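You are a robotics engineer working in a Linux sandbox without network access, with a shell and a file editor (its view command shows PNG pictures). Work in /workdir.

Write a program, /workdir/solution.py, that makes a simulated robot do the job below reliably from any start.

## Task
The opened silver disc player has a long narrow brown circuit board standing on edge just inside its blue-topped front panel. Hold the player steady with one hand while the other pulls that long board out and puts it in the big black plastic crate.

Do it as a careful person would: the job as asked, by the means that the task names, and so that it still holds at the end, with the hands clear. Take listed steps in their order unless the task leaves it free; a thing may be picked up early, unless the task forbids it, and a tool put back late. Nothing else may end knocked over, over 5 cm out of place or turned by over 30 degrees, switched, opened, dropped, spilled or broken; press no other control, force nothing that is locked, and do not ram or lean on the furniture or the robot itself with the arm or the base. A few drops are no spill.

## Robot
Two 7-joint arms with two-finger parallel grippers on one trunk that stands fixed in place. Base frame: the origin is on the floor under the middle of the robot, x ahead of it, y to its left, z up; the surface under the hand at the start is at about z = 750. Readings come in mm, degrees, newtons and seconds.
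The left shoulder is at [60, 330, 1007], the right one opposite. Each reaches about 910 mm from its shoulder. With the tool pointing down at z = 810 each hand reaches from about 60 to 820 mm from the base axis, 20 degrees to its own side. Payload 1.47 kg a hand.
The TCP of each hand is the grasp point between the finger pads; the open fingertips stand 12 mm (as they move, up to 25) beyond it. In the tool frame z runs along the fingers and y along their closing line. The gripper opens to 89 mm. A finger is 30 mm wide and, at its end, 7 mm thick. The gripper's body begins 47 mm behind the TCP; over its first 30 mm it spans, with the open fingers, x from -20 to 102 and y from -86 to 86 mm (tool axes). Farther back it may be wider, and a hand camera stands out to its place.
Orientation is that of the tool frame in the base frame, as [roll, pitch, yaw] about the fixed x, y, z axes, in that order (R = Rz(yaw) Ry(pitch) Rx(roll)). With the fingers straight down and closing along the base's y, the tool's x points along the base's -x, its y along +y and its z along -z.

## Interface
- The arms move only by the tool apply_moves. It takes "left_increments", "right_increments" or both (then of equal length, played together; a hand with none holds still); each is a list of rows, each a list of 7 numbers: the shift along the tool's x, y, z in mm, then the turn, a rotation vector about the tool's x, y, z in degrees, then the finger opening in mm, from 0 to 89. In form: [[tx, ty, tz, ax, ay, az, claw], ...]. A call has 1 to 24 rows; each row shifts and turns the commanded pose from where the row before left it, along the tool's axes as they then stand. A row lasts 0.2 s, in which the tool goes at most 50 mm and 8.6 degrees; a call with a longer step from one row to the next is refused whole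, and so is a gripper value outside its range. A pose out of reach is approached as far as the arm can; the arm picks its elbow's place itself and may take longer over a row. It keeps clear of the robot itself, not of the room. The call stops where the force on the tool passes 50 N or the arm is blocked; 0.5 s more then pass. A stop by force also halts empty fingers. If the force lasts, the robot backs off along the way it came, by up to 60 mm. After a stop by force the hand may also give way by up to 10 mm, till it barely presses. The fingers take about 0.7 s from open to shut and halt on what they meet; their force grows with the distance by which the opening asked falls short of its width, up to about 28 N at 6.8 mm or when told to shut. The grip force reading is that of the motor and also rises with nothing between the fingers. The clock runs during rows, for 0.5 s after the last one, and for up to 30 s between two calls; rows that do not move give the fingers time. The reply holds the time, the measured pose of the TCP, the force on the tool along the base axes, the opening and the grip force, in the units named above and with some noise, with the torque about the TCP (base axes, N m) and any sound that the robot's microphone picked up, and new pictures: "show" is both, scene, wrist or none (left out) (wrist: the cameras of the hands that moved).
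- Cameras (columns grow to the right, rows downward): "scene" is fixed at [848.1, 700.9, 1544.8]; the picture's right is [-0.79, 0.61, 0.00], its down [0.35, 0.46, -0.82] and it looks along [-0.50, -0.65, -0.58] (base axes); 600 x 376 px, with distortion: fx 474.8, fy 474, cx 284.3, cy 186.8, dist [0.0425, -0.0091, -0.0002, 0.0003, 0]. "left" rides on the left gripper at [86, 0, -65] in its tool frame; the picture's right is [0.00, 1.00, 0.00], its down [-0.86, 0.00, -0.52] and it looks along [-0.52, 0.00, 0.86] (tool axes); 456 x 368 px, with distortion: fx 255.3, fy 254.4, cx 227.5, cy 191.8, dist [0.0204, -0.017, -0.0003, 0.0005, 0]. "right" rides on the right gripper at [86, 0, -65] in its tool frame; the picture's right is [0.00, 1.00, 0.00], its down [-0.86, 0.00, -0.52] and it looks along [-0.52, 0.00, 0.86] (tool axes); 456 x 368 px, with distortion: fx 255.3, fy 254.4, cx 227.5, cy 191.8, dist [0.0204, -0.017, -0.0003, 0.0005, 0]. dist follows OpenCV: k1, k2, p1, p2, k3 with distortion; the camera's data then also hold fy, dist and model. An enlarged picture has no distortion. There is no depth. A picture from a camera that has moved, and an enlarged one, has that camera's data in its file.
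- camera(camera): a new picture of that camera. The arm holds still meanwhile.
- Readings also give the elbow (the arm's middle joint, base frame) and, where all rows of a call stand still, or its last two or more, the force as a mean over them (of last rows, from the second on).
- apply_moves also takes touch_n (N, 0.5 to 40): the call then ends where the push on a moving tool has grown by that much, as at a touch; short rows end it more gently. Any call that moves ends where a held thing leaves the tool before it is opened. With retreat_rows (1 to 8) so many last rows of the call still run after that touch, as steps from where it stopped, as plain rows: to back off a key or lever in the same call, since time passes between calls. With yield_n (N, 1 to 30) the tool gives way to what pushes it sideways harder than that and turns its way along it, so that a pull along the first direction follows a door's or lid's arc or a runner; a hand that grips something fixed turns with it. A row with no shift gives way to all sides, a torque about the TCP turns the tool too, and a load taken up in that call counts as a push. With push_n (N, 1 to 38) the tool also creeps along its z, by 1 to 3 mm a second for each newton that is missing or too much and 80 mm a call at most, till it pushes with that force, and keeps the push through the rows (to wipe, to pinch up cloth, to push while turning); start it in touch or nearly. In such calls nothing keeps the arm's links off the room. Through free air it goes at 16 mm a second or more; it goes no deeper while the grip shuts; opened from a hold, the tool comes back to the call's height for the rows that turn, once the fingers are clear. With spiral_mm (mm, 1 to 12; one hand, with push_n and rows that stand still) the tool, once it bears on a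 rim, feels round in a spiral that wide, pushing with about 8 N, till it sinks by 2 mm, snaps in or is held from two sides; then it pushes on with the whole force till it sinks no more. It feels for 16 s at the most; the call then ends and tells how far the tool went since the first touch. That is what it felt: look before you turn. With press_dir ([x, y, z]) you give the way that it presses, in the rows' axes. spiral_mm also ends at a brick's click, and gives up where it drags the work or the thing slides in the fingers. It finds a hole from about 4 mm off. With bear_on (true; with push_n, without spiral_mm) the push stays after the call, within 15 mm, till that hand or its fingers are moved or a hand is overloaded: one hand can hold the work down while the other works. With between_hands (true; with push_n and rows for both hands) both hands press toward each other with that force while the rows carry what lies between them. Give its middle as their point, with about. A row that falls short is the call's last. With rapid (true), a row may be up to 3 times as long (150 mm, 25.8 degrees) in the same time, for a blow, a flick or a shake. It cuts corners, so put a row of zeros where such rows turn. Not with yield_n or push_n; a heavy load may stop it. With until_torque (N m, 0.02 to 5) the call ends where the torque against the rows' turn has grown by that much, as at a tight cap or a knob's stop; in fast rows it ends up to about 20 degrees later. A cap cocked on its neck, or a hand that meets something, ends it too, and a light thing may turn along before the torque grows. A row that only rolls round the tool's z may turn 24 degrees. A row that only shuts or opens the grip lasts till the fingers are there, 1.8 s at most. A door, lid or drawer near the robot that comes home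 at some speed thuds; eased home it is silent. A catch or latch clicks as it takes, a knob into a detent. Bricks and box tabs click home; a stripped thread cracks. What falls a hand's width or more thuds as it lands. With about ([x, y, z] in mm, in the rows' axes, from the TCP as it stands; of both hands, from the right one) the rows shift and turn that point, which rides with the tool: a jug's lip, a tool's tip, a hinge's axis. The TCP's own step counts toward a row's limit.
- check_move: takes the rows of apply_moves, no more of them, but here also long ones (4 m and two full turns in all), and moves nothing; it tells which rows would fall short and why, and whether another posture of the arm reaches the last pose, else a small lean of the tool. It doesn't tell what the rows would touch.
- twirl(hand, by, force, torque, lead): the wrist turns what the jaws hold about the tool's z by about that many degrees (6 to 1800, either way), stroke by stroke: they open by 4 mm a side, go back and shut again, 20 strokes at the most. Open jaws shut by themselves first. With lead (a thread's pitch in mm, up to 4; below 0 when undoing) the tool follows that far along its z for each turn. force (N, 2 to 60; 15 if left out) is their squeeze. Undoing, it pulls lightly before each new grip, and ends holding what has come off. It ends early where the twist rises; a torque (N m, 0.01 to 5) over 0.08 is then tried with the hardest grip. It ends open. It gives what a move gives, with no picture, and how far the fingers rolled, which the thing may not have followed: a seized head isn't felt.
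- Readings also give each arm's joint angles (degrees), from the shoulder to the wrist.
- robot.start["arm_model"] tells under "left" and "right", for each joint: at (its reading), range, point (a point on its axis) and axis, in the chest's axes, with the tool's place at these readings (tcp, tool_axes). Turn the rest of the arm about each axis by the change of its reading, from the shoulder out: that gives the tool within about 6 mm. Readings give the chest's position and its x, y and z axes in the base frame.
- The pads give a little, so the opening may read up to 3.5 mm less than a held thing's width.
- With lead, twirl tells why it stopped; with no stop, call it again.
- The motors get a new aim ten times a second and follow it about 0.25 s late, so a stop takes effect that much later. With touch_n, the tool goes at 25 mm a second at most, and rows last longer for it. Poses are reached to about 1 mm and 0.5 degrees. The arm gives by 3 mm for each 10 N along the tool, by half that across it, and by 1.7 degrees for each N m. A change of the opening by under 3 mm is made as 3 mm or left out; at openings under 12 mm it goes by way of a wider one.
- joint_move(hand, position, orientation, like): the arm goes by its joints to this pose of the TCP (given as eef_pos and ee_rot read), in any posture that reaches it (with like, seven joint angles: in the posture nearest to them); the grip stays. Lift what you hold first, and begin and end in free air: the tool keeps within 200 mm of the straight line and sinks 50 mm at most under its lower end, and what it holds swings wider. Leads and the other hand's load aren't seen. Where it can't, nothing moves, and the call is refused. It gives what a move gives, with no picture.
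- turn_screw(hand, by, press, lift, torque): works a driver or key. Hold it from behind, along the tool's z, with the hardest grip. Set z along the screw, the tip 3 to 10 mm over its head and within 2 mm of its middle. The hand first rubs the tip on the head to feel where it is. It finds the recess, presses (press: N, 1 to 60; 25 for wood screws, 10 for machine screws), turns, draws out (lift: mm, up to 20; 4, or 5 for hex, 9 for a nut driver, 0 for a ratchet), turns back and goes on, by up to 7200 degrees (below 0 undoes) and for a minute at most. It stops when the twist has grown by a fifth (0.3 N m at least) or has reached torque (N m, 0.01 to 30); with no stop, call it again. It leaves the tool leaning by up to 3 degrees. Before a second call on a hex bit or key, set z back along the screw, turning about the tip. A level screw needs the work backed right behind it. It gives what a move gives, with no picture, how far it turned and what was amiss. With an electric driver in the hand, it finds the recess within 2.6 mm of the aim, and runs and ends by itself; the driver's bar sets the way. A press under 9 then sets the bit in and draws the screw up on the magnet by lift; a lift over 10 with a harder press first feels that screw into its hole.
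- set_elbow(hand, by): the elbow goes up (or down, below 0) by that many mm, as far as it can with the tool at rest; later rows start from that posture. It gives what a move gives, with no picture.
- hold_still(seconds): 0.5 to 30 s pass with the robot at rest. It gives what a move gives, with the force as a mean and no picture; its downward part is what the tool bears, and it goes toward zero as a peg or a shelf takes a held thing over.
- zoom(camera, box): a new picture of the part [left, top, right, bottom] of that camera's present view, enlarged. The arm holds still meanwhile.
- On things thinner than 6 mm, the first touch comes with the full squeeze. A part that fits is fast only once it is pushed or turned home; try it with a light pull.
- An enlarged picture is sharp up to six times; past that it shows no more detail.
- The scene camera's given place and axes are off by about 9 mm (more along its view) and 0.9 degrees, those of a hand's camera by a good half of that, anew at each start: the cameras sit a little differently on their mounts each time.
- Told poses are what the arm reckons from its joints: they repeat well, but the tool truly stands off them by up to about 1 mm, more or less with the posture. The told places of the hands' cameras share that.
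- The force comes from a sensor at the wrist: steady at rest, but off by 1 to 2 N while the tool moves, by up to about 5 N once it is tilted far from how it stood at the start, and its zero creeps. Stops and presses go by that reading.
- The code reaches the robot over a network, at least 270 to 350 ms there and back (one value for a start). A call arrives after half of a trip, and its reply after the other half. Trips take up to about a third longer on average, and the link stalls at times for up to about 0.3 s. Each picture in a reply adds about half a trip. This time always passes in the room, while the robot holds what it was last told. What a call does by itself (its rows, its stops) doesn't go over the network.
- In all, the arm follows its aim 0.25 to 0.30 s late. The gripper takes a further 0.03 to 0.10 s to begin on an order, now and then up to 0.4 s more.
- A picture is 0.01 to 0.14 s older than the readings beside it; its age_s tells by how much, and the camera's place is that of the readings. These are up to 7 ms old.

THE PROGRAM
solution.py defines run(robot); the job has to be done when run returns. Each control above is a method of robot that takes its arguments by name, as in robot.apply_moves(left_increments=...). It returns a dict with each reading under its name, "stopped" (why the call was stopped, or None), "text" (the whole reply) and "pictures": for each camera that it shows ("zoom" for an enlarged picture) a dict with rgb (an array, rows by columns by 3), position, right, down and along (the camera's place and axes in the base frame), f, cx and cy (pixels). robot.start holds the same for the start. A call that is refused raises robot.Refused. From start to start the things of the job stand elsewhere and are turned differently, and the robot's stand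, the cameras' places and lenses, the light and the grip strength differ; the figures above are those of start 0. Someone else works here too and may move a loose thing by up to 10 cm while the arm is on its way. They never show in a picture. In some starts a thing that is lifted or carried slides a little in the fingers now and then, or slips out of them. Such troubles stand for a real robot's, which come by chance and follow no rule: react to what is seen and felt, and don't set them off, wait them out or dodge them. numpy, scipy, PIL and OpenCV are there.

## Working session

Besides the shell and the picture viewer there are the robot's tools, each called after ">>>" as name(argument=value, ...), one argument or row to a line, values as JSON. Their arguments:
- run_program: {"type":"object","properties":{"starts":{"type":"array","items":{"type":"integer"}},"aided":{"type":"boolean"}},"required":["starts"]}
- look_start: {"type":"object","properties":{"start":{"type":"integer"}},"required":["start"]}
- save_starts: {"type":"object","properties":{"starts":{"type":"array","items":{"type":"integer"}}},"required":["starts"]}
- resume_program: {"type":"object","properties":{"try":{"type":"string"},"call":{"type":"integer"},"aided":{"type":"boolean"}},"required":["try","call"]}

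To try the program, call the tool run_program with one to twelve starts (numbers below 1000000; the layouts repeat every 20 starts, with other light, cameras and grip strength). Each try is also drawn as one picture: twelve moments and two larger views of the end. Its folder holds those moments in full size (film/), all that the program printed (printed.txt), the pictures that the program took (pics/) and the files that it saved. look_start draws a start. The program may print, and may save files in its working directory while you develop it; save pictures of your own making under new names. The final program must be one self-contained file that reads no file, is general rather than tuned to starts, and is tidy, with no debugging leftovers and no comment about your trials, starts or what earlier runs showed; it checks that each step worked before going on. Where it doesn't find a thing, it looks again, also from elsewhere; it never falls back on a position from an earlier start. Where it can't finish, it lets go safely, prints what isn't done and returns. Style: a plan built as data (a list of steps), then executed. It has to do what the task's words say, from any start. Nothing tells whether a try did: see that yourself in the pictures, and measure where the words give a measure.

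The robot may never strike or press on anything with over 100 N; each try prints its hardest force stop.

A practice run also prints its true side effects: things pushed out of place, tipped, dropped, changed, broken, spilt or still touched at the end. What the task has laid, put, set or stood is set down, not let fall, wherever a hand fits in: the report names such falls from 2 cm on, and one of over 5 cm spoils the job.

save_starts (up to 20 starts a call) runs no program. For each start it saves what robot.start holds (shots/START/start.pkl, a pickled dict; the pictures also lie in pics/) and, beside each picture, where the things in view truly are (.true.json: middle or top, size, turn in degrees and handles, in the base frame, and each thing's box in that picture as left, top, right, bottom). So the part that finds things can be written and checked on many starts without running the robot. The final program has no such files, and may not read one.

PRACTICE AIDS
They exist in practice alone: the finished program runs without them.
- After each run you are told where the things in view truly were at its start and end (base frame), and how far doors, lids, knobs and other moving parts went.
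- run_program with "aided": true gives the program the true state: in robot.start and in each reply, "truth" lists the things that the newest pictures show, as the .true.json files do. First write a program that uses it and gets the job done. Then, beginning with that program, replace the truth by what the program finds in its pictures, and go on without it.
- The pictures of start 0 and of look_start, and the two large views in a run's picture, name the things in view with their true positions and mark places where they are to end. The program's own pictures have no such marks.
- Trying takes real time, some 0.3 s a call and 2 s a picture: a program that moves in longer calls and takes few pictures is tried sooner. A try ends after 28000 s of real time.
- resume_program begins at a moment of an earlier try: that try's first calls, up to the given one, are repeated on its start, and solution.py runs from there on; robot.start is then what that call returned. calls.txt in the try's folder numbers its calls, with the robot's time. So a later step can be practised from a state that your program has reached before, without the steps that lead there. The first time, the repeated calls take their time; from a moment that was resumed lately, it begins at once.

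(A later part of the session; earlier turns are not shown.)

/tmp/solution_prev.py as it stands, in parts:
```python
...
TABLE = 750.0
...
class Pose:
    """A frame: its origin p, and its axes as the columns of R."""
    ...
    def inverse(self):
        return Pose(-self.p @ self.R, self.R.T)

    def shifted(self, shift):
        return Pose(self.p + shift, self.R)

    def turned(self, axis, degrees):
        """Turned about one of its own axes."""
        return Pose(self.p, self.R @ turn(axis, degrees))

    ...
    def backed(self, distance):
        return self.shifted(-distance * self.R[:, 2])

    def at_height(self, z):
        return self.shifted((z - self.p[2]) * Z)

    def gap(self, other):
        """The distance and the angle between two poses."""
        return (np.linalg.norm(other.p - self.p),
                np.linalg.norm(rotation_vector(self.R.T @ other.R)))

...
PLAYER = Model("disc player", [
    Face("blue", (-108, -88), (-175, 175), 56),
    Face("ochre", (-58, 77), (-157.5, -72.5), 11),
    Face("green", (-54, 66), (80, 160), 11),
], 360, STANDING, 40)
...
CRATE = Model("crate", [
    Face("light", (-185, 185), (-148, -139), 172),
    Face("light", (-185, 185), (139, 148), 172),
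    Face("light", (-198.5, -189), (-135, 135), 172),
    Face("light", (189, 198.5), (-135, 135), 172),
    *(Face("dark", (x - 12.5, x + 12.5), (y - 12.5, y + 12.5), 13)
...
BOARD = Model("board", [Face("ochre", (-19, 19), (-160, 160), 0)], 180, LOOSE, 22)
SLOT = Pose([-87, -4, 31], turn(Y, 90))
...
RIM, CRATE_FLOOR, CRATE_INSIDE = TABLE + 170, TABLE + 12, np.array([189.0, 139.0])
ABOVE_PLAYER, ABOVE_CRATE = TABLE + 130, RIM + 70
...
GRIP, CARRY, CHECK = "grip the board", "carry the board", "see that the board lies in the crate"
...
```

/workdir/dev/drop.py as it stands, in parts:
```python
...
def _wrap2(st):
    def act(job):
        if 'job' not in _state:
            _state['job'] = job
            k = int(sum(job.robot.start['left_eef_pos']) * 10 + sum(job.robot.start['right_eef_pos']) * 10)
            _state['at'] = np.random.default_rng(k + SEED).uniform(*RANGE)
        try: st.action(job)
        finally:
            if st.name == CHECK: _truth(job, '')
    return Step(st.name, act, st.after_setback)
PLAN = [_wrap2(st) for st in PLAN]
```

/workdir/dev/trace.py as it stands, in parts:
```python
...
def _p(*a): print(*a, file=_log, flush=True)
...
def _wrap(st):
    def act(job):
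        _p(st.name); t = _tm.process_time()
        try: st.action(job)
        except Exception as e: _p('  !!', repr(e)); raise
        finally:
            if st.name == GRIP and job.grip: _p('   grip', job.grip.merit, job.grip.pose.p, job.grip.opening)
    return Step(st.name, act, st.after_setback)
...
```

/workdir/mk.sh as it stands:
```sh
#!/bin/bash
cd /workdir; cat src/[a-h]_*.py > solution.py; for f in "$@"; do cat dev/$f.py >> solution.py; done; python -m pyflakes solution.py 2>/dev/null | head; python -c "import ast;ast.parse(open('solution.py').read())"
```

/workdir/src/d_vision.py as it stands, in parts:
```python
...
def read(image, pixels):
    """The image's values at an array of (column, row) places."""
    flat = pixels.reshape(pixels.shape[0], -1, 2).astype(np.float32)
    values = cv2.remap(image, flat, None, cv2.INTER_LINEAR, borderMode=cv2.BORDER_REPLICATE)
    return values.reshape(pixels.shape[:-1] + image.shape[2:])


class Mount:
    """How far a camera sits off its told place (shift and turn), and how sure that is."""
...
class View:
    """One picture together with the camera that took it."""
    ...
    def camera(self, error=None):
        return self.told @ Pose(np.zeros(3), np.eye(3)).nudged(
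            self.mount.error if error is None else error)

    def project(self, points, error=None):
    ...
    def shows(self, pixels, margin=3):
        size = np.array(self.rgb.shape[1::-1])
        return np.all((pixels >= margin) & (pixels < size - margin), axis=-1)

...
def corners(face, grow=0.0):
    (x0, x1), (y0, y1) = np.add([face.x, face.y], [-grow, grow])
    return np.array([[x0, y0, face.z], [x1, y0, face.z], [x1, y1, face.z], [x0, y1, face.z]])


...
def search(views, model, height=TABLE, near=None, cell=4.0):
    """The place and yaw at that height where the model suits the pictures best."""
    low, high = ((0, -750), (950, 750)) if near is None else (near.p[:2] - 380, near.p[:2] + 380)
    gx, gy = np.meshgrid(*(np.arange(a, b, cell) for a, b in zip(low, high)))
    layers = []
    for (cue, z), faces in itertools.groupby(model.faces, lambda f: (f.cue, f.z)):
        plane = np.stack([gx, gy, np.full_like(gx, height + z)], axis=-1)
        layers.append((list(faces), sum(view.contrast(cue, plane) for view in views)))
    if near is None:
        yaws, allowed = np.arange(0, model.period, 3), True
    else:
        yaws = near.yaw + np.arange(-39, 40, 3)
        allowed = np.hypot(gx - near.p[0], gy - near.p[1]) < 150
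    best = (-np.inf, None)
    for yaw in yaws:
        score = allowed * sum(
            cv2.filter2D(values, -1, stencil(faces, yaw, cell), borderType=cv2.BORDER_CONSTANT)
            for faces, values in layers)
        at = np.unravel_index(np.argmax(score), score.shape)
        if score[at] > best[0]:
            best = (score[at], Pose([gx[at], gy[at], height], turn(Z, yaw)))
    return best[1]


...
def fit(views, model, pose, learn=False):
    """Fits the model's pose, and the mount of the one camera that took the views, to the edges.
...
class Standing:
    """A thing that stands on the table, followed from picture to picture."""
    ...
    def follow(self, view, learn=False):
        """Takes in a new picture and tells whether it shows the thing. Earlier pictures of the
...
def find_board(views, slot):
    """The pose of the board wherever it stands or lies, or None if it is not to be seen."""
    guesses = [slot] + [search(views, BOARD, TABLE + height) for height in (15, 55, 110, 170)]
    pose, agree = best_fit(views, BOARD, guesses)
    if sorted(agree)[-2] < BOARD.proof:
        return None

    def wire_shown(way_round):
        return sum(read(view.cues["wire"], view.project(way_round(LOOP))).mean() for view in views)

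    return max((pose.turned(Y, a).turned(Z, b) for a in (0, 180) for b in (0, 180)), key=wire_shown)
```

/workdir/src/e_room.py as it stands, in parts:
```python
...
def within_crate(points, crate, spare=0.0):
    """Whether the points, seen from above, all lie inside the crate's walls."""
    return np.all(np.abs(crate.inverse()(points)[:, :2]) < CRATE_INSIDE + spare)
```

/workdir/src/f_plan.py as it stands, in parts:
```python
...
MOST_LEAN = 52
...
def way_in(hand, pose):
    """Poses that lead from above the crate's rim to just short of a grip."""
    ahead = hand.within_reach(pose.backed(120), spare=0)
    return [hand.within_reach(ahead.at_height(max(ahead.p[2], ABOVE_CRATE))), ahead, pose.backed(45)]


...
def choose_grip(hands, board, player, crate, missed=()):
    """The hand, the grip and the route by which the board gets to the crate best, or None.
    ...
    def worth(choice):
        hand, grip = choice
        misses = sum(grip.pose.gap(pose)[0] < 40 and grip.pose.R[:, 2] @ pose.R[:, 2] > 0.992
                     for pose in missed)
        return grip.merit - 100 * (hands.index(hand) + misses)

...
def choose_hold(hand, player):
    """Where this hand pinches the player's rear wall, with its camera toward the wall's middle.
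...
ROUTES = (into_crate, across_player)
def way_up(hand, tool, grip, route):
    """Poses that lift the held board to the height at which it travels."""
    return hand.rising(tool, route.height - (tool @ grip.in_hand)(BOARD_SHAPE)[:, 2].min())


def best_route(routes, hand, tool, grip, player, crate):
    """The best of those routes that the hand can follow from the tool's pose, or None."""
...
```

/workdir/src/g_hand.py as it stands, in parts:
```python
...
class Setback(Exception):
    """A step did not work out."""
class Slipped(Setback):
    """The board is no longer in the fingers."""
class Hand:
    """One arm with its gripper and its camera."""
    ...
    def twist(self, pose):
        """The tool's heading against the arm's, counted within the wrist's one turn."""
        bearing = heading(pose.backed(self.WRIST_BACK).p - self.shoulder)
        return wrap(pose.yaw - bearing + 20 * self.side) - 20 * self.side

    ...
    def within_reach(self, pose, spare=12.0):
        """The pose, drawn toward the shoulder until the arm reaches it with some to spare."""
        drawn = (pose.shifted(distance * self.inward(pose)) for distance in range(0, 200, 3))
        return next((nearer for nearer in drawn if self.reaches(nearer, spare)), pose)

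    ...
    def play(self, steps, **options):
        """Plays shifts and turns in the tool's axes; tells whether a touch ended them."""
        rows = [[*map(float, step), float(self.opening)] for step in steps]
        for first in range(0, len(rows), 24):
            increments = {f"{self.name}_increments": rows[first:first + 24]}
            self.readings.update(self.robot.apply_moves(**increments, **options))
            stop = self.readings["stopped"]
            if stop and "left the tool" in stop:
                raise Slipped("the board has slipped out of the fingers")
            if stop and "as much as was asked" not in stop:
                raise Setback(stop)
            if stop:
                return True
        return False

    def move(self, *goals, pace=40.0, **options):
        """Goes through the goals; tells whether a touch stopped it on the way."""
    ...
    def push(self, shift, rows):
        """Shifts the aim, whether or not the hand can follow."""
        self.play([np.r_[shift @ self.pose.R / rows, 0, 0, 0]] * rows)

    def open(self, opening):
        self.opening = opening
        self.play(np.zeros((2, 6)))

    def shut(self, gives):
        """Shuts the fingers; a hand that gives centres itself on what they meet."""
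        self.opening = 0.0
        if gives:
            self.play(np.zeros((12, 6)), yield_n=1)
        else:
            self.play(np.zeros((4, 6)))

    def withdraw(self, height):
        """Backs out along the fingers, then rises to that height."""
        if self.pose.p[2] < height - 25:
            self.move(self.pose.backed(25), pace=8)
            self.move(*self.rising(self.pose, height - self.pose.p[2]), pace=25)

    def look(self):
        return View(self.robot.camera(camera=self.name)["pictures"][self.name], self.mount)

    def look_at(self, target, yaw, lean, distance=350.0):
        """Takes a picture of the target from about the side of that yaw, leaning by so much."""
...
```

```bash
cd /workdir && python - <<'E'
s=open('/workdir/src/f_plan.py').read()
s=s.replace("return grip.merit - 100 * (hands.index(hand) + misses)","return grip.merit - 100 * (hands.index(hand) + misses) - 0.05 * abs(hand.twist(grip.pose))")
open('/workdir/src/f_plan.py','w').write(s)
s=open('/workdir/src/d_vision.py').read()
s+='''

def find_swing(view, tool, in_hand):
    """The board's place in the hand if it has swung about the fingers' closing line, else None."""
    grid = np.array(list(itertools.product(range(-15, 16, 10), range(-155, 156, 10), [0])))
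    pads = Pose(15 * Z, np.eye(3))

    def shown(held):
        pixels = view.project((tool @ held)(grid))
        return np.sum((read(view.cues["ochre"], pixels) - 0.6) * view.shows(pixels))

    best = max((pads.turned(Y, angle) @ pads.inverse() @ in_hand for angle in range(-120, 121, 3)),
               key=shown)
    return best if shown(best) > max(shown(in_hand), 0) + 8 and best.gap(in_hand)[1] > 8 else None
'''
open('/workdir/src/d_vision.py','w').write(s)
E
cat > src/h_job.py <<'E'


# ---------------------------------------------------------------- the steps

class Job:
    """What is known and decided so far."""

    def __init__(self, robot):
        self.robot = robot
        readings = dict(robot.start)
        self.hands = [Hand(robot, name, readings) for name in ("left", "right")]
        self.player, self.crate = Standing(PLAYER), Standing(CRATE)
        self.worker = self.holder = None
        self.hold = None           # where the holding hand pinches the player
        self.loose = None          # the board's pose once it has left its slot
        self.board_views = []
        self.grip = self.route = self.unloaded = None
        self.carrying = False
        self.missed = []

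    @property
    def slot(self):
        return self.player.pose @ SLOT

    @property
    def board(self):
        return self.loose or self.slot

    def board_behind_panel(self):
        return np.all(np.less(self.board.gap(self.slot), (30, MOST_LEAN)))

    def holder_in_the_way(self):
        toward_crate = self.crate.pose.p[1] - self.player.pose.p[1]
        return self.hold is not None and self.holder.side * toward_crate > 0


def scene_view(robot):
    return View(robot.camera(camera="scene")["pictures"]["scene"], Mount(6.0, 0.6))


def find_things(job):
    views = [scene_view(job.robot)] + [hand.look() for hand in job.hands]
    for thing, view in itertools.product((job.player, job.crate), views):
        thing.follow(view)
    move_clear(job)
    for thing in (job.crate, job.player):
        places = [np.array([x, y, TABLE]) for x in (400, 600) for y in (200, -200, 500, -500)]
        for place in places if thing.pose is None else [thing.pose.p, *places]:
            hand = job.hands[0 if place[1] > 0 else 1]
            found = thing.follow(hand.look_at(place, -60 * hand.side, 5, 450))
            hand.move(hand.standby)
            if found:
                break
        else:
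            raise Setback(f"the {thing.model.name} is not to be seen")


def share_work(job):
    """The hand on the crate's side takes the board, unless the other has a much better grip."""
    toward_crate = job.crate.pose.p[1] - job.player.pose.p[1]
    other = dict(zip(job.hands, job.hands[::-1]))
    able = [hand for hand in sorted(job.hands, key=lambda hand: -hand.side * toward_crate)
            if not job.board_behind_panel() or choose_hold(other[hand], job.player.pose)]
    plan_grip(job, able)
    job.holder = other[job.worker]


def plan_grip(job, hands):
    chosen = choose_grip(hands, job.board, job.player, job.crate, job.missed)
    if chosen is None:
        raise Setback("there is no way to take the board from where it is")
    job.worker, job.grip, job.route = chosen


def hold_player(job):
    hand, player = job.holder, job.player
    let_go_of_player(job)
    before = player.pose
    if not player.follow(hand.look_at(player.pose.p, hand.pose.yaw, 10)):
        raise Setback("the player is not where it stood")
    spot = choose_hold(hand, player.pose)
    if spot is None:
        raise Setback("the player's rear wall is out of reach")
    hand.opening = 20.0
    hand.move(hand.within_reach(spot.backed(190)))
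    before = player.pose
    if player.follow(hand.look()) and max(player.pose.gap(before)) > 6:
        raise Setback("the player has been moved")
    job.hold = spot
    hand.move(spot.backed(100), spot.backed(50), pace=25)
    if hand.move(spot, touch_n=4):
        raise Setback("a finger met something beside the rear wall")
    unloaded = hand.force
    hand.shut(gives=True)
    hand.push(-3 * Z, 2)
    if not (0.5 < hand.width < 6 and (hand.force - unloaded)[2] > 2):
        raise Setback("the fingers have no hold on the rear wall")


def measure_board(job):
    """Two close views from different sides; they also tell how the camera sits on the hand."""
    hand, player = job.worker, job.player
    job.board_views = [hand.look_at(job.board.p, yaw, 15, 300)
                       for yaw in (player.pose.yaw, player.pose.yaw - 110)]
    seen = any([player.follow(view) for view in job.board_views])
    if job.loose:
        job.loose, agree = fit(job.board_views, BOARD, job.loose)
        seen = min(agree) >= BOARD.proof
    if not seen:
        raise Setback("the board is not where it was")


def grip_board(job):
    hand = job.worker
    plan_grip(job, [hand])
    grip, on_board = job.grip, job.board.inverse() @ job.grip.pose
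    job.missed.append(grip.pose)
    hand.opening = 89.0
    hand.move(*way_in(hand, grip.pose)[:2])
    view = hand.look()
    job.player.follow(view, learn=True)
    if job.loose:
        job.loose, _ = fit([*job.board_views, view], BOARD, job.loose)
    pose = job.board @ on_board
    if max(pose.gap(grip.pose)) > 12:
        job.missed.pop()
        raise Setback("the board has been moved")
    hand.opening = grip.opening
    hand.move(*way_in(hand, pose)[1:])
    if hand.move(pose, touch_n=3) and hand.pose.gap(pose)[0] > grip.slack:
        raise Setback("a finger met something on the way to the board")
    job.unloaded = hand.force
    hand.shut(grip.gives)
    if not grip.widths[0] < hand.width < grip.widths[1]:
        raise Setback("the fingers did not get the board")
    job.missed.pop()
    job.carrying = True


def pull_board(job):
    """Pulls straight up until the board is free, then lifts it clear of the player's panel."""
    hand = job.worker
    start = hand.pose
    for _ in range(10):
        hand.push(6 * Z, 4)
        check_grip(job)
        if job.hold and job.holder.width < 0.5:
            raise Setback("the player has slipped out of the holding hand")
        pull = (job.unloaded - hand.force)[2]
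        if pull < 3 and hand.pose.p[2] > start.p[2] + 10:
            break
        if pull > (40 if job.hold else 8):
            raise Setback("the board is caught")
    else:
        raise Setback("the board does not come free")
    off_panel = start.shifted(4 * job.board.R[:, 2])
    hand.move(*(hand.within_reach(off_panel.shifted(up * Z), spare)
                for up, spare in ((35, 0), (75, 12))), pace=8)
    check_grip(job)


def leave_player(job):
    """A holding arm that lies across the way to the crate keeps low until it is out from
    under the other arm."""
    hand = job.holder
    let_go_of_player(job)
    if job.holder_in_the_way():
        inward = hand.inward(job.hold)
        hand.move(job.hold.shifted(100 * inward).at_height(ABOVE_PLAYER),
                  job.hold.shifted(180 * inward).at_height(ABOVE_CRATE))
    hand.move(hand.standby)
    job.hold = None


def choose_route(job):
    hand = job.worker
    options = (best_route(routes, hand, hand.pose, job.grip, job.player, job.crate)
               for routes in ROUTES)
    job.route = next(filter(None, options), None)
    if job.route is None:
        raise Setback("there is no way to set it down as it is held")


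def lift_board(job):
    hand = job.worker
    hand.move(*way_up(hand, hand.pose, job.grip, job.route), pace=20)
    watch_board(job)


def carry_board(job):
    hand, goal = job.worker, job.route.goal
    aimed_at = goal.pose
    hand.move(aimed_at @ job.route.stations[0], pace=25)
    view = watch_board(job)
    if not (goal.follow(view) or goal.follow(scene_view(job.robot))):
        raise Setback(f"the {goal.model.name} is not to be seen")
    if max(goal.pose.gap(aimed_at)) > 15:
        job.route = None
        raise Setback(f"the {goal.model.name} has been moved")


def set_board_down(job):
    hand = job.worker
    over, entered, inside, down = (job.route.goal.pose @ pose for pose in job.route.stations)
    hand.move(over.shifted(-15 * Z), pace=20)
    if hand.move(entered, inside, touch_n=4):
        raise Setback("something is in the way")
    touched = hand.move(down.shifted(-40 * Z), touch_n=2.5)
    if hand.pose.p[2] > down.p[2] + 12:
        touched = hand.move(down.shifted(-40 * Z), touch_n=6)
    if not touched or hand.pose.p[2] > down.p[2] + 40:
        raise Setback("it did not come to rest")
    let_go_of_board(job, wider=10)


def let_go(job):
    """Whatever the fingers still hold is lowered until it touches something, and let go there."""
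    hand = job.worker
    if job.carrying and hand.width > job.grip.widths[0]:
        hand.move(hand.pose.at_height(TABLE + 10), touch_n=4)
    let_go_of_board(job)
    leave_player(job)


def locate_board(job):
    """Looks for the board wherever it may have come to lie."""
    hand, yaw = job.worker, job.player.pose.yaw
    between = (job.slot.p + job.crate.pose.p) / 2
    for place in (job.board.p, job.crate.pose.p, job.slot.p, between):
        views = [hand.look_at(place * [1, 1, 0] + (TABLE + 15) * Z, yaw + aside, lean)
                 for aside, lean in ((0, 3), (0, 28), (-80, 22))]
        for thing in (job.player, job.crate):
            thing.follow(views[0])
        found = find_board(views, job.slot)
        if found:
            job.loose = None if np.all(np.less(found.gap(job.slot), (6, 12))) else found
            return
    raise Setback("it is not to be seen")


def move_clear(job):
    for hand in job.hands:
        hand.move(hand.standby)


def check_result(job):
    outline = job.board(corners(BOARD.faces[0]))
    if not within_crate(outline, job.crate.pose, spare=10) or outline[:, 2].max() > RIM:
        raise Setback("it lies elsewhere")


def check_grip(job):
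    if job.worker.width < job.grip.widths[0]:
        raise Slipped("the board has slipped out of the fingers")


def watch_board(job):
    """Checks that the board sits in the fingers as it did; gives the picture taken for that."""
    check_grip(job)
    view = job.worker.look()
    swung = find_swing(view, job.worker.pose, job.grip.in_hand)
    if swung:
        job.grip, job.route = job.grip._replace(in_hand=swung), None
        raise Setback("the board has swung in the fingers")
    return view


def let_go_of_board(job, wider=0):
    hand = job.worker
    if job.carrying:
        job.loose, job.carrying = hand.pose @ job.grip.in_hand, False
    if hand.opening == 0:
        hand.open(job.grip.opening + wider)
    hand.withdraw(ABOVE_CRATE)


def let_go_of_player(job):
    hand = job.holder
    if hand.opening == 0:
        hand.open(20.0)
    hand.withdraw(ABOVE_PLAYER)


# ---------------------------------------------------------------- the plan

# after_setback names the step to go on with when this one does not work out;
# needed tells whether the step applies.
Step = namedtuple("Step", "name action after_setback needed", defaults=[lambda job: True])
FIND, SHARE = "find the player and the crate", "share the work between the hands"
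HOLD, WAY, ROUTE = "hold the player", "clear the way to the crate", "choose a route"
LET_GO, LOCATE, CLEAR = "let go", "find the board again", "move the hands clear"
PLAN = [
    Step(FIND, find_things, FIND),
    Step(SHARE, share_work, FIND),
    Step(HOLD, hold_player, HOLD, Job.board_behind_panel),
    Step("measure where the board is", measure_board, LET_GO),
    Step("grip the board", grip_board, LET_GO),
    Step("pull the board out", pull_board, LET_GO),
    Step(WAY, leave_player, WAY, Job.holder_in_the_way),
    Step(ROUTE, choose_route, LET_GO, lambda job: job.route is None),
    Step("lift the board", lift_board, ROUTE),
    Step("carry the board", carry_board, ROUTE),
    Step("set the board down", set_board_down, ROUTE),
    Step(LET_GO, let_go, LET_GO),
    Step(LOCATE, locate_board, LOCATE),
    Step(CLEAR, move_clear, CLEAR),
    Step("see the board in the crate", check_result, SHARE),
]
MOST_SETBACKS = 4
MOST_ROUNDS = 12


def give_up(job):
    try:
        if job.worker:
            let_go(job)
        move_clear(job)
    except (Setback, job.robot.Refused) as trouble:
        print(f"Could not let go and move clear: {trouble}.")


def run(robot):
    job = Job(robot)
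    names = [step.name for step in PLAN]
    setbacks, rounds, index = Counter(), 1, 0
    while index < len(PLAN):
        step = PLAN[index]
        try:
            if step.needed(job):
                step.action(job)
            index += 1
        except (Setback, robot.Refused) as trouble:
            print(f"Could not {step.name}: {trouble}.")
            index = names.index(LET_GO if isinstance(trouble, Slipped) else step.after_setback)
            setbacks[step.name] += 1
            if step is PLAN[-1]:
                setbacks, rounds = Counter(), rounds + 1
            if setbacks[step.name] > MOST_SETBACKS or rounds > MOST_ROUNDS:
                give_up(job)
                print("Not done:", "; ".join(names[min(index, names.index(step.name)):]))
                return
    print("Done: the board lies in the crate.")
E
sed -i '0,/    before = player.pose\n    if not player.follow/s///' src/h_job.py; python - <<'E'
s=open('/workdir/src/h_job.py').read()
s=s.replace("    let_go_of_player(job)\n    before = player.pose\n    if not player.follow","    let_go_of_player(job)\n    if not player.follow")
open('/workdir/src/h_job.py','w').write(s)
s=open('/workdir/dev/trace.py').read()
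s=s.replace("if st.name == GRIP and job.grip: _p('   grip', job.grip.merit, job.grip.pose.p, job.grip.opening)","if st.action is grip_board and job.grip: _p('   grip', job.worker.name, round(job.grip.merit), job.grip.pose.p, round(job.grip.opening), job.route and job.route.goal.model.name)")
s=s.replace("return Step(st.name, act, st.after_setback)","return st._replace(action=act)")
s+='''_fs = find_swing
def find_swing(view, tool, in_hand):
    r = _fs(view, tool, in_hand)
    if r: _p('   swing', r.gap(in_hand))
    return r
'''
open('/workdir/dev/trace.py','w').write(s)
s=open('/workdir/dev/drop.py').read()
s=s.replace("st.name == CHECK","st.name == LOCATE").replace("return Step(st.name, act, st.after_setback)","return st._replace(action=act)")
open('/workdir/dev/drop.py','w').write(s)
E
./mk.sh trace drop seed; cat dev/seed.py
```

```text
SEED, RANGE = 1, (30, 330)
```

>>> run_program(
  starts=[2,3,5,6],
  aided=true,
)

```text
start 2: the program ran to its end; ended at 196 s after 81 calls; force stops 0; side effects: none; picture: runs/025_start2/film.png
truly, at the start (base frame, mm): opened disc player middle [384.0, 238.0, 778.0], turned 124.0 degrees; long front panel board middle [433.0, 180.0, 781.0], turned 124.0 degrees; plastic crate middle [400.0, -182.0, 835.0], turned -180.0 degrees
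truly, at the end (base frame, mm): opened disc player middle [384.0, 237.0, 778.0], turned 124.0 degrees; long front panel board middle [371.0, -177.0, 774.0], turned 93.0 degrees; plastic crate middle [397.0, -182.0, 835.0], turned 180.0 degrees; tied cable bundle middle [390.0, 530.0, 756.0], turned 115.0 degrees; adapter cover middle [530.0, -460.0, 787.0], turned 102.0 degrees; dusty circuit board middle [390.0, -640.0, 757.0], turned 87.0 degrees; wall adapter middle [525.0, -469.0, 761.0], turned 102.0 degrees; red wiring loom middle [335.0, 298.0, 772.0]; fan rotor middle [550.0, -600.0, 763.0], turned to 0.0 degrees (shut 0.0, open 360.0); cooling fan middle [550.0, -600.0, 762.0], turned 90.0 degrees; power supply board middle [474.0, 309.0, 772.0], turned 124.0 degrees
truly, parts that move: fan rotor turns from 0 (shut) to 360 (open) degrees: 0 at the start, 0 to 0 on the way, 0 at the end
dropped at 226 [ 530.3  248.5 1027.9]
Could not lift the board: forced.
Could not see the board in the crate: it lies elsewhere.
Done: the board lies in the crate.

start 3: the program ran to its end; ended at 198 s after 82 calls; force stops 0; side effects: none; picture: runs/025_start3/film.png
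truly, at the start (base frame, mm): opened disc player middle [384.0, 188.0, 778.0], turned 124.0 degrees; long front panel board middle [433.0, 130.0, 781.0], turned 124.0 degrees; plastic crate middle [400.0, -232.0, 835.0], turned -180.0 degrees
truly, at the end (base frame, mm): opened disc player middle [384.0, 188.0, 778.0], turned 124.0 degrees; long front panel board middle [407.0, -237.0, 775.0], turned 129.0 degrees; plastic crate middle [400.0, -232.0, 835.0], turned -180.0 degrees; tied cable bundle middle [390.0, 480.0, 756.0], turned 115.0 degrees; adapter cover middle [530.0, -510.0, 787.0], turned 102.0 degrees; wall adapter middle [526.0, -519.0, 761.0], turned 102.0 degrees; dusty circuit board middle [390.0, -690.0, 757.0], turned 87.0 degrees; fan rotor middle [550.0, -650.0, 763.0], turned to 0.0 degrees (shut 0.0, open 360.0); cooling fan middle [550.0, -650.0, 762.0], turned 90.0 degrees; red wiring loom middle [335.0, 249.0, 772.0]
truly, parts that move: fan rotor turns from 0 (shut) to 360 (open) degrees: 0 at the start, 0 to 0 on the way, 0 at the end
dropped at 321 [ 548.2  122.8 1028.9]
Could not carry the board: forced.
Could not see the board in the crate: it lies elsewhere.
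Done: the board lies in the crate.

start 5: the program ran to its end; ended at 276 s after 110 calls; force stops 0; side effects: none; picture: runs/025_start5/film.png
truly, at the start (base frame, mm): opened disc player middle [384.0, 188.0, 778.0], turned 124.0 degrees; long front panel board middle [433.0, 130.0, 781.0], turned 124.0 degrees; plastic crate middle [400.0, -233.0, 835.0], turned 180.0 degrees; white loom plug middle [278.0, 177.0, 770.0], turned 124.0 degrees; red wiring loom middle [334.0, 249.0, 772.0]; green logic board middle [281.0, 126.0, 766.0], turned 124.0 degrees; power supply board middle [474.0, 260.0, 772.0], turned 124.0 degrees
truly, at the end (base frame, mm): opened disc player middle [390.0, 185.0, 778.0], turned 126.0 degrees; long front panel board middle [401.0, -221.0, 763.0], turned -25.0 degrees; plastic crate middle [400.0, -233.0, 835.0], turned -180.0 degrees; tied cable bundle middle [390.0, 480.0, 756.0], turned 115.0 degrees; adapter cover middle [530.0, -510.0, 787.0], turned 102.0 degrees; wall adapter middle [525.0, -519.0, 761.0], turned 102.0 degrees; dusty circuit board middle [390.0, -690.0, 757.0], turned 87.0 degrees; fan rotor middle [550.0, -650.0, 763.0], turned to 0.0 degrees (shut 0.0, open 360.0); cooling fan middle [550.0, -650.0, 762.0], turned 90.0 degrees; red wiring loom middle [339.0, 244.0, 772.0]
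truly, parts that move: fan rotor turns from 0 (shut) to 360 (open) degrees: 0 at the start, 0 to 0 on the way, 0 at the end
Could not lift the board: the board has slipped out of the fingers.
Could not see the board in the crate: it lies elsewhere.
dropped at 310 [431.  167.1 892.8]
Could not lift the board: forced.
Could not see the board in the crate: it lies elsewhere.
Could not lift the board: the board has swung in the fingers.
Could not carry the board: the board has swung in the fingers.
Could not choose a route: there is no way to set it down as it is held.
Done: the board lies in the crate.

start 6: the program ran to its end; ended at 211 s after 81 calls; force stops 0; side effects: none; picture: runs/025_start6/film.png
truly, at the start (base frame, mm): opened disc player middle [384.0, 238.0, 778.0], turned 124.0 degrees; long front panel board middle [433.0, 180.0, 781.0], turned 124.0 degrees; plastic crate middle [400.0, -183.0, 835.0], turned 180.0 degrees
truly, at the end (base frame, mm): opened disc player middle [384.0, 239.0, 778.0], turned 124.0 degrees; long front panel board middle [366.0, -194.0, 775.0], turned 137.0 degrees; plastic crate middle [391.0, -183.0, 835.0], turned 179.0 degrees; tied cable bundle middle [390.0, 530.0, 756.0], turned 115.0 degrees; adapter cover middle [530.0, -460.0, 787.0], turned 102.0 degrees; dusty circuit board middle [390.0, -640.0, 757.0], turned 87.0 degrees; wall adapter middle [525.0, -469.0, 761.0], turned 102.0 degrees; red wiring loom middle [335.0, 299.0, 772.0]; fan rotor middle [550.0, -600.0, 763.0], turned to 0.0 degrees (shut 0.0, open 360.0); cooling fan middle [550.0, -600.0, 762.0], turned 90.0 degrees; power supply board middle [474.0, 311.0, 772.0], turned 124.0 degrees
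truly, parts that move: fan rotor turns from 0 (shut) to 360 (open) degrees: 0 at the start, 0 to 0 on the way, 0 at the end
dropped at 175 [537.3 259.2 978.9]
Could not lift the board: forced.
Could not see the board in the crate: it lies elsewhere.
Done: the board lies in the crate.
```

```bash
cd /workdir && cat > dev/lg.sh <<'E'
#!/bin/bash
# compact log: from the first line matching $2, $3 lines
sed -n "/$2/,\$p" /workdir/runs/$1/log.txt | grep -v -E "see (crate|disc)" | grep -v -E "w 88\.[0-9] .*[0-9]  $" | grep -E "^ " | sed -E "s/J47 [-0-9.]+ [-0-9.]+//; s/stopped in row [0-9]+ \(\w+ hand\): the//; s/force on the tool changed.*/T/; s/ +/ /g; s/\[ /[/g; s/\{'(\w)\w+': ([0-9.]+)\}/\1\2/" | head -$3 | cut -c1-${4:-150}
E
dev/lg.sh 025_start6 "^find the board" 26; echo; dev/lg.sh 025_start5 "^pull the" 75
```

```text
 board [404.5 175.1 793.2] in player [-64.6 18.9 43.4] x [0.6, 0.03, -0.8] y [0.07, 0.99, 0.09] [48, 48, 47]
 TRUE [404.0, 185.0, 799.0] 117.0 34 est [403.5 184.8 798.4] 37
 116.0 l 1 [350.4 520.2 1119.3] [179.8 -0.2 -45.2] F [-0.2 0. 0.4] w 20.0 
 !! Setback('it lies elsewhere')
 149.8 r 3 [540.9 252.1 854.3] [-175.8 -21.5 82.5] F [-0.3 -0.5 -0.4] w 20.0 
 152.6 r 2 t3 [539.8 268.6 812.5] [-175.8 -21.9 82.5] F [-0.2 0. 0.1] w 20.0 
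 156.2 r 12 y1 [539.7 268.2 812.8] [-175.5 -21.8 82.2] F [0. -0.2 0.4] w 4.4 
 grip right 190 [540.1 269. 812.6] 20 crate
 157.9 r 4 [540.3 268.8 818.8] [-175.6 -21.9 82.2] F [-0.1 0. -0.2] w 4.4 
 159.7 r 4 [541.1 268.9 824.5] [-175.7 -21.9 82.2] F [0.2 -0.2 -0.2] w 4.4 
 162.7 r 10 [534.1 266.1 890.2] [-175.3 -21.6 82. ] F [0. -0.2 -0.7] w 3.9 
 165.4 r 9 [510.9 235.8 1025.4] [-175.2 -21.6 81.9] F [-0.1 -0.1 -0.6] w 3.9 
 169.7 r 14 [538.8 -102.3 1026.5] [-171.5 -34.4 77.2] F [-0.4 0. -0.7] w 3.9 
 172.3 r 1 [540.2 -104.9 1011.1] [-171.7 -34.5 75.5] F [-0.2 -0.6 -0.6] w 3.9 
 178.8 r 5 t4 [510.9 -129.2 894.2] [-171.7 -34. 76. ] F [-0.3 -0.4 -0.2] w 3.9 
 181.6 r 4 t2.5 [512.3 -129.1 857.6] [-171.6 -33.9 76.1] F [1.5 0. 0.4] w 3.9 T
 184.7 r 3 t6 [512.8 -129.9 812. ] [-170.5 -33.5 76.1] F [3.8 -0.2 1.6] w 4.4 T
 187.2 r 2 [512.8 -130.1 811.7] [-169.9 -33.2 76. ] F [-1. -0.7 -0.1] w 29.9 
 188.9 r 4 [510.7 -143.6 832.1] [-171.6 -34.4 76. ] F [0. -0.4 -0.2] w 29.9 
 191.7 r 9 [511. -143.9 989.7] [-171.6 -34.4 75.9] F [-0.3 -0.4 -0.3] w 29.9 
 192.7 l 1 [350.3 520.2 1120.6] [179.8 -0.2 -45.2] F [-0.1 0.2 0.4] w 20.0 
 board [361.6 -194.7 763.4] in player [-346.5 261.9 13.6] x [0.98, -0.21, -0.02] y [0.21, 0.98, -0.0] [52, 50, 50]
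 TRUE [366.0, -194.0, 775.0] 137.0 90 est [364.4 -192.3 773.9] 89
 207.2 l 1 [349.9 519.7 1119.2] [-179.8 0.1 -44.7] F [-0.2 0.3 0.3] w 20.0 

 80.4 r 4 [558.9 226. 805.7] [179.1 -25.3 88.5] F [2.6 1.4 -6.1] w 4.8 
 82.1 r 4 [558.6 226.1 817.4] [178.9 -25.6 88.6] F [0.3 -0.2 -0.5] w 4.8 ['heard: pop']
 84.8 r 9 [556.1 229.8 880. ] [179. -25.2 88.5] F [0.2 -0.7 -0.4] w 4.8 
 87.2 r 9 [556.9 229.7 962.5] [179.1 -25.1 88.5] F [0.2 -0.1 0.2] w 0.0 held thing left the tool; the commanded 
 !! Slipped('the board has slipped out of the fingers')
 88.7 r 2 [556.9 229.7 962.5] [179.1 -25.1 88.5] F [-0.1 -0.4 -0.1] w 14.0 
 90.4 r 4 [556.4 219. 985.4] [179.1 -25.1 88.5] F [0.3 -0.2 0. ] w 14.0 
 91.9 r 3 [556. 219. 989.9] [179.1 -25.1 88.5] F [0.2 0. -0.3] w 14.0 
 93.8 l 2 [431.1 339.7 792.8] [-179.7 0.4 -144.8] F [0.5 0. -0.2] w 19.9 
 95.5 l 4 [430.7 339.7 818. ] [-179.6 0.4 -144.8] F [0.2 0.1 -0.1] w 19.9 
 97.0 l 3 [430.8 339.8 880.2] [-179.6 0.4 -144.8] F [0.2 0. -0.4] w 19.9 
 100.7 l 14 [349.4 519.1 1119.5] [179.9 0. -44.7] F [-0.3 0.6 -0.5] w 19.9 
 board [429.6 166.7 779.8] in player [-41.6 -27.1 30.3] x [-0.99, -0.11, -0.02] y [-0.11, 0.99, -0.06] [50, 47, 49]
 TRUE [434.0, 171.0, 769.0] 64.0 89 est [433.2 168.8 769.5] 89
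 114.3 l 1 [349.9 520.1 1120.6] [-179.9 0.2 -44.8] F [0.2 0.2 -0.1] w 19.9 
 !! Setback('it lies elsewhere')
 145.4 r 3 [426.8 164.7 839.6] [179.8 -3.1 40.9] F [0.2 0.1 -0.1] w 48.4 
 148.1 r 2 t3 [429.7 166.8 794.7] [179.9 -3.6 40.3] F [0.3 -0.4 0. ] w 48.4 
 150.0 r 4 [429.8 166.6 794.6] [-179.8 -3.4 40.3] F [0.3 0. 0. ] w 38.1 
 grip right 373 [429.3 166.4 795. ] 49 crate
 152.5 r 4 [429.3 166.6 799.5] [-179.8 -3.4 40.3] F [0.2 -0.4 -0.2] w 38.1 
 154.2 r 4 [429.1 166.3 806.4] [-179.8 -3.4 40.3] F [0.2 -0.3 -0.6] w 38.1 
 156.9 r 9 [430.8 166.6 865.4] [-179.8 -3.4 40.3] F [0.1 -0.3 -0.6] w 38.1 
 158.3 r 2 [431.1 167.1 893. ] [-179.8 -3.4 40.4] F [0.3 -0.3 -0.6] w 38.1 
 159.6 r 2 [430.9 167.1 892.8] [-179.8 -3.4 40.3] F [0. -0.7 -0.3] w 38.1 
 160.7 r 1 [431. 167.1 892.8] [-179.8 -3.4 40.3] F [-0.1 -0.5 -0.2] w 38.1 
 !! Slipped('forced')
 166.0 r 4 t4 [430.4 166.6 794.7] [-179.8 -3.4 40.3] F [0. -0.3 0.1] w 38.1 T
 167.5 r 2 [430.4 166.6 794.7] [-179.8 -3.4 40.3] F [-0.1 0.1 0.1] w 48.4 
 169.2 r 4 [429.3 165.8 819.5] [-179.8 -3.4 40.4] F [0.1 -0.4 0. ] w 48.7 
 171.9 r 9 [429.2 165.7 990. ] [-179.8 -3.4 40.3] F [0.1 -0.2 0.2] w 48.7 
 173.0 l 1 [350.2 520.1 1120.1] [179.7 0. -44.8] F [0.3 0.2 -0.1] w 19.9 
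 board [430.9 167. 779.5] in player [-38. -23.7 29.6] x [-1.0, -0.08, 0.02] y [-0.08, 0.99, -0.06] [47, 48, 45]
 TRUE [435.0, 171.0, 769.0] 28.0 91 est [434.7 168.7 769.2] 91
 187.6 l 1 [350.2 520. 1120.2] [-179.8 0.2 -44.9] F [0.3 0.3 -0.2] w 19.9 
 !! Setback('it lies elsewhere')
 215.8 r 3 [425.6 167.2 839.8] [178.1 -3. 40.8] F [0. -0.6 0.1] w 48.7 
 218.5 r 2 t3 [430. 166.5 794.4] [178.1 -3. 40.3] F [0.5 -0.6 0.1] w 48.4 
 220.6 r 4 [429.9 167.1 795.2] [177.9 -3.2 40.3] F [0.5 0.4 4.2] w 38.1 
 grip right 373 [430.2 167.1 794.7] 49 crate
 222.3 r 4 [429.7 167.6 800. ] [177.9 -3.2 40.3] F [-0.1 -0.4 0. ] w 38.1 
 224.0 r 4 [429.8 167.2 806.6] [177.9 -3.2 40.3] F [-0.3 0.2 -0.4] w 38.1 
 226.8 r 9 [430.5 167.4 867. ] [177.9 -3.2 40.3] F [-0.1 -0.3 -0.5] w 38.1 
 230.3 r 9 [430.5 167. 1002. ] [177.9 -3.2 40.3] F [0.1 -0.4 -0.5] w 38.1 
 swing (np.float64(0.012430982501973522), np.float64(12.00000000000001))
 !! Setback('the board has swung in the fingers')
 233.9 r 3 [430.2 166.9 1033.1] [177.9 -3.2 40.3] F [0.1 -0.2 -0.5] w 38.1 
 238.7 r 16 [401.4 -230.7 1016.9] [-170.3 11.7 -26.4] F [-0.1 0.1 -0.4] w 38.1 
 swing (np.float64(0.0699019956646327), np.float64(72.00000000000007))
 !! Setback('the board has swung in the fingers')
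 !! Setback('there is no way to set it down as it is held')
 247.7 r 7 t4 [402.2 -229.6 840.3] [-169.9 11.8 -26.2] F [0.2 -0.3 -0.1] w 38.1 T
 249.2 r 2 [402.4 -229.5 840.6] [-169.9 11.7 -26.2] F [0.1 -0.4 0.1] w 48.7 
 250.9 r 4 [404.4 -236.1 864.6] [-169.9 11.7 -26.2] F [-0.3 -0.2 0.6] w 48.7 
 252.9 r 6 [404.8 -235.8 989.7] [-169.9 11.7 -26.3] F [0.1 -0.3 0.1] w 48.7 
 254.0 l 1 [350.1 520. 1120.1] [-179.8 0.2 -44.8] F [0.1 0.2 0. ] w 19.9 
 board [396. -220.3 774.2] in player [-332.4 230.6 24. ] x [-0.48, 0.88, 0.03] y [0.87, 0.48, -0.06] [51, 50, 50]
 TRUE [401.0, -221.0, 763.0] -25.0 90 est [399.2 -223.3 764. ] 92
 273.0 l 1 [350.1 520.1 1120.1] [179.7 0. -44.8] F [0.4 0.4 -0.1] w 19.9 
```

```bash
cd /workdir && grep -E "see disc|^[a-z]" runs/025_start5/log.txt | sed -E 's/array//; s/ +/ /g' | tr '\n' ';' | sed 's/see disc player//g' | cut -c1-2300; echo; dev/lg.sh 025_start5 "^hold the" 10; for s in 2 3 6; do dev/lg.sh 025_start$s "^grip the" 5 | grep -v "^ grip"; done; dev/lg.sh 025_start2 "^set the" 6;  dev/lg.sh 025_start3 "^set the" 5
```

```text
find the player and the crate;  True (([392.6, 195.6, 749.8]), 124.4) 1 ;  True (([382.9, 180.7, 750.3]), 124.3) 1 ;  True (([383.2, 186.7, 750. ]), 124.4) 2 ;  True (([382.6, 186.9, 750.3]), 124.4) 3 ;share the work between the hands;hold the player;  True (([382.2, 186.9, 750.4]), 124.4) 4 ;  False (([382.2, 186.9, 750.4]), 124.4) 4 ;measure where the board is;  True (([383.5, 185.3, 749.9]), 124.2) 5 ;  True (([383. , 186.2, 749.9]), 124.1) 6 ;grip the board;  True (([383.2, 186.2, 749.9]), 124.1) 7 [ 1.1 0.5 -1.6 -0. -0.4 -0. ];pull the board out;lift the board;let go;find the board again;  True (([383.8, 186. , 749.5]), 124.1) 8 ;move the hands clear;see the board in the crate;share the work between the hands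;measure where the board is;  True (([388.4, 184.9, 750.2]), 125.7) 9 ;  True (([388.8, 183.7, 750. ]), 125.8) 10 ;grip the board;  True (([389.1, 184.1, 749.9]), 125.7) 11 [ 1.4 0.8 -1.2 0. -0.4 0. ];pull the board out;lift the board;let go;find the board again;  True (([389.4, 184. , 749.9]), 125.7) 12 ;move the hands clear;see the board in the crate;share the work between the hands;measure where the board is;  True (([389.4, 184.3, 749.9]), 125.7) 13 ;  True (([389.5, 183.9, 750.1]), 125.7) 14 ;grip the board;  True (([389.3, 184.2, 750.2]), 125.7) 15 [ 1.5 0.9 -1.3 0.1 -0.4 0.1];pull the board out;lift the board;choose a route;lift the board;carry the board;choose a route;let go;find the board again;  False (([389.3, 184.2, 750.2]), 125.7) 15 ;move the hands clear;see the board in the crate;

 40.3 l 17 [428.7 341.7 983.5] [-179.9 -0.1 -145.6] F [-0.2 0.2 -0.2] w 19.9 
 43.5 l 7 [427.9 340.8 843.1] [179.9 0.1 -145.5] F [-0.1 0. 0.1] w 19.9 
 46.5 l 2 t4 [429.1 339.7 793.6] [179.9 0.1 -145.6] F [0.2 0.3 -0.1] w 19.9 
 50.0 l 12 y1 [429.1 340. 793.8] [179.9 0.2 -145.9] F [0.2 0.2 -0.3] w 2.0 
 51.3 l 2 [429.1 340. 793.8] [180. 0.1 -145.9] F [-3.7 0.5 8.3] w 2.0 
 71.7 r 3 [557.9 207.5 846.5] [-180. -24.8 88.1] F [-0.1 -0.2 -0.7] w 13.7 
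 75.2 r 2 t3 [558.6 226.5 805.5] [179.8 -25.2 88.2] F [0.2 0.1 -0.5] w 13.7 
 78.7 r 12 y1 [558.7 226.5 805.5] [179.1 -25.2 88.5] F [0.8 0.3 0. ] w 4.8 
 grip right 166 [558.4 226.4 806.1] 14 crate
 80.4 r 4 [558.9 226. 805.7] [179.1 -25.3 88.5] F [2.6 1.4 -6.1] w 4.8 
 68.2 r 3 [558.4 257.4 847.2] [-180. -25.2 88.3] F [-0.5 -0.2 -0.3] w 13.7 
 70.9 r 2 t3 [559.6 277.5 807.2] [180. -25.1 87.8] F [-0.5 0. -0.2] w 13.7 
 74.5 r 12 y1 [559.1 277.3 807.2] [179.4 -25.2 87.8] F [-0.2 0.8 0.7] w 4.8 
 76.3 r 4 [558.8 276.5 811.5] [179.5 -25.2 87.8] F [-0.3 0.2 -0.3] w 4.8 ['heard: pop']
 70.2 r 3 [558.8 208.1 847.1] [-180. -25. 87.7] F [0.3 -0.4 -0.2] w 13.5 
 72.9 r 2 t3 [559.6 225.5 806.8] [180. -25.1 87.7] F [0. -0.1 -0.2] w 13.5 
 76.3 r 12 y1 [559.5 226.3 807.3] [179.6 -25.1 87.8] F [0.1 0.5 0.2] w 4.7 
 78.0 r 4 [559.2 225.2 807.8] [179.5 -25.1 87.8] F [2. 0.2 -9.1] w 4.7 
 71.2 r 3 [558.6 260.1 847. ] [179.9 -25. 88.5] F [-0.3 -0.5 -0.8] w 13.5 
 74.7 r 2 t3 [559.7 278.9 805.1] [179.9 -25. 88. ] F [0. -0.6 -0.1] w 13.5 
 78.4 r 12 y1 [559.3 279. 805.4] [178.9 -25. 88.3] F [0.8 0.1 -0.2] w 4.7 
 80.3 r 4 [558.7 278.6 811.3] [178.8 -25.2 88.3] F [0.2 -0.5 -0.2] w 4.7 ['heard: pop']
 163.8 r 1 [538.3 -103. 1012.1] [-171.5 -34.3 76.9] F [-0.5 -0.2 -0.2] w 4.1 
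 170.0 r 5 t4 [511.2 -120.1 893.8] [-171.9 -34. 77.1] F [-0.4 -0.3 -0.3] w 4.1 
 172.5 r 4 t2.5 [511.5 -120.4 859.4] [-171.9 -33.8 77.3] F [-0.1 -0.1 0.2] w 4.1 T
 174.4 r 3 t6 [513. -119.4 844.1] [-171.7 -33.7 77.5] F [2.3 0.3 1.2] w 4.3 T
 175.8 r 2 [510.9 -119.7 843.2] [-171.9 -34.4 77.1] F [-0.4 0. 0.3] w 30.0 
 177.4 r 4 [511.8 -134.4 864. ] [-172. -34.4 77.1] F [-0.5 -0.1 0.4] w 30.0 
 163.3 r 1 [399.8 -234.2 981.4] [167.4 -0.1 27.2] F [-0.2 -0.4 -0.9] w 38.0 
 168.0 r 3 t4 [398.5 -235. 888. ] [167.4 -0.1 27.2] F [0.2 -0.1 -0.3] w 38.0 
 173.2 r 4 t2.5 [398.4 -235. 790.9] [167.3 0. 27.2] F [-0.8 -0.8 1.4] w 38.0 T
 174.9 r 2 [398.5 -234.8 790.8] [167.2 0. 27.7] F [0.4 0.1 -0.2] w 54.3 
 176.5 r 4 [396. -229.5 814.7] [167.2 0. 27.8] F [0.2 -0.1 -0.6] w 54.3 
```

```bash
cd /workdir && ls runs/025_start2/film runs/025_start2/pics | grep png | tr '\n' ' '; grep -n "" runs/025_start2/calls.txt | sed -n 58,72p | cut -d: -f2 | tr '\n' ';'; dev/lg.sh 025_start2 "^find the board" 14
```

```text
00_0s.png 01_11s.png 02_33s.png 03_44s.png 04_66s.png 05_76s.png 06_93s.png 07_105s.png 08_124s.png 09_149s.png 10_179s.png 11_196s.png 000_left.png 000_right.png 000_scene.png 001_scene.png 002_left.png 003_right.png 009_right.png 013_left.png 017_left.png 020_left.png 028_right.png 030_right.png 033_right.png 055_right.png 057_right.png 060_right.png 061_right.png 067_right.png 069_right.png 072_right.png 082_right.png 084_right.png 096_right.png 098_right.png 100_right.png 101_right.png 58 150.3 s apply_moves;59 151.9 s apply_moves;60 154.8 s apply_moves;61 157.4 s apply_moves;62 157.7 s camera;63 161.4 s apply_moves;64 161.7 s camera;65 163.8 s apply_moves;66 170.0 s apply_moves;67 172.5 s apply_moves;68 174.4 s apply_moves;69 175.8 s apply_moves;70 177.4 s apply_moves;71 179.4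 s apply_moves;72 180.4 s apply_moves; board [402.8 157.1 793.8] in player [-76.6 28.9 43.9] x [0.59, 0.07, -0.8] y [-0.0, 1.0, 0.09] [45, 48, 43]
 TRUE [402.0, 168.0, 800.0] 121.0 34 est [401.1 166.8 798.9] 37
 109.4 l 1 [350.1 520. 1119.9] [179.8 0.2 -44.9] F [-0.2 -0.2 0.5] w 19.9 
 !! Setback('it lies elsewhere')
 141.7 r 3 [532.7 244.2 855.3] [-176. -21.9 86.6] F [-0.5 0. 0.1] w 20.4 
 145.1 r 2 t3 [532.8 259.8 813.6] [-176.2 -21.4 86.7] F [-0.5 0.1 0. ] w 20.4 
 148.7 r 12 y1 [532.5 259.7 813.9] [-175.7 -21.2 86.3] F [-0.6 -0.2 0.1] w 5.3 
 grip right 190 [532.4 261.1 812.1] 20 crate
 150.3 r 4 [532.4 260. 820.2] [-175.7 -21.2 86.3] F [-0.5 0. -0.2] w 5.3 
 151.9 r 4 [533.1 260.1 825.6] [-175.7 -21.2 86.3] F [-0.7 -0.2 0.1] w 4.8 
 154.8 r 10 [529. 260.1 891.6] [-176. -21.4 86.4] F [-0.2 0.1 -0.1] w 4.1 
 157.4 r 9 [508.7 234.5 1026.3] [-175.6 -21.3 86.4] F [-0.2 0.1 -0.6] w 4.1 
 161.4 r 14 [537.4 -100.4 1026.1] [-172.1 -34. 78.3] F [-0.4 0.4 -0.4] w 4.1 
 163.8 r 1 [538.3 -103. 1012.1] [-171.5 -34.3 76.9] F [-0.5 -0.2 -0.2] w 4.1 
```

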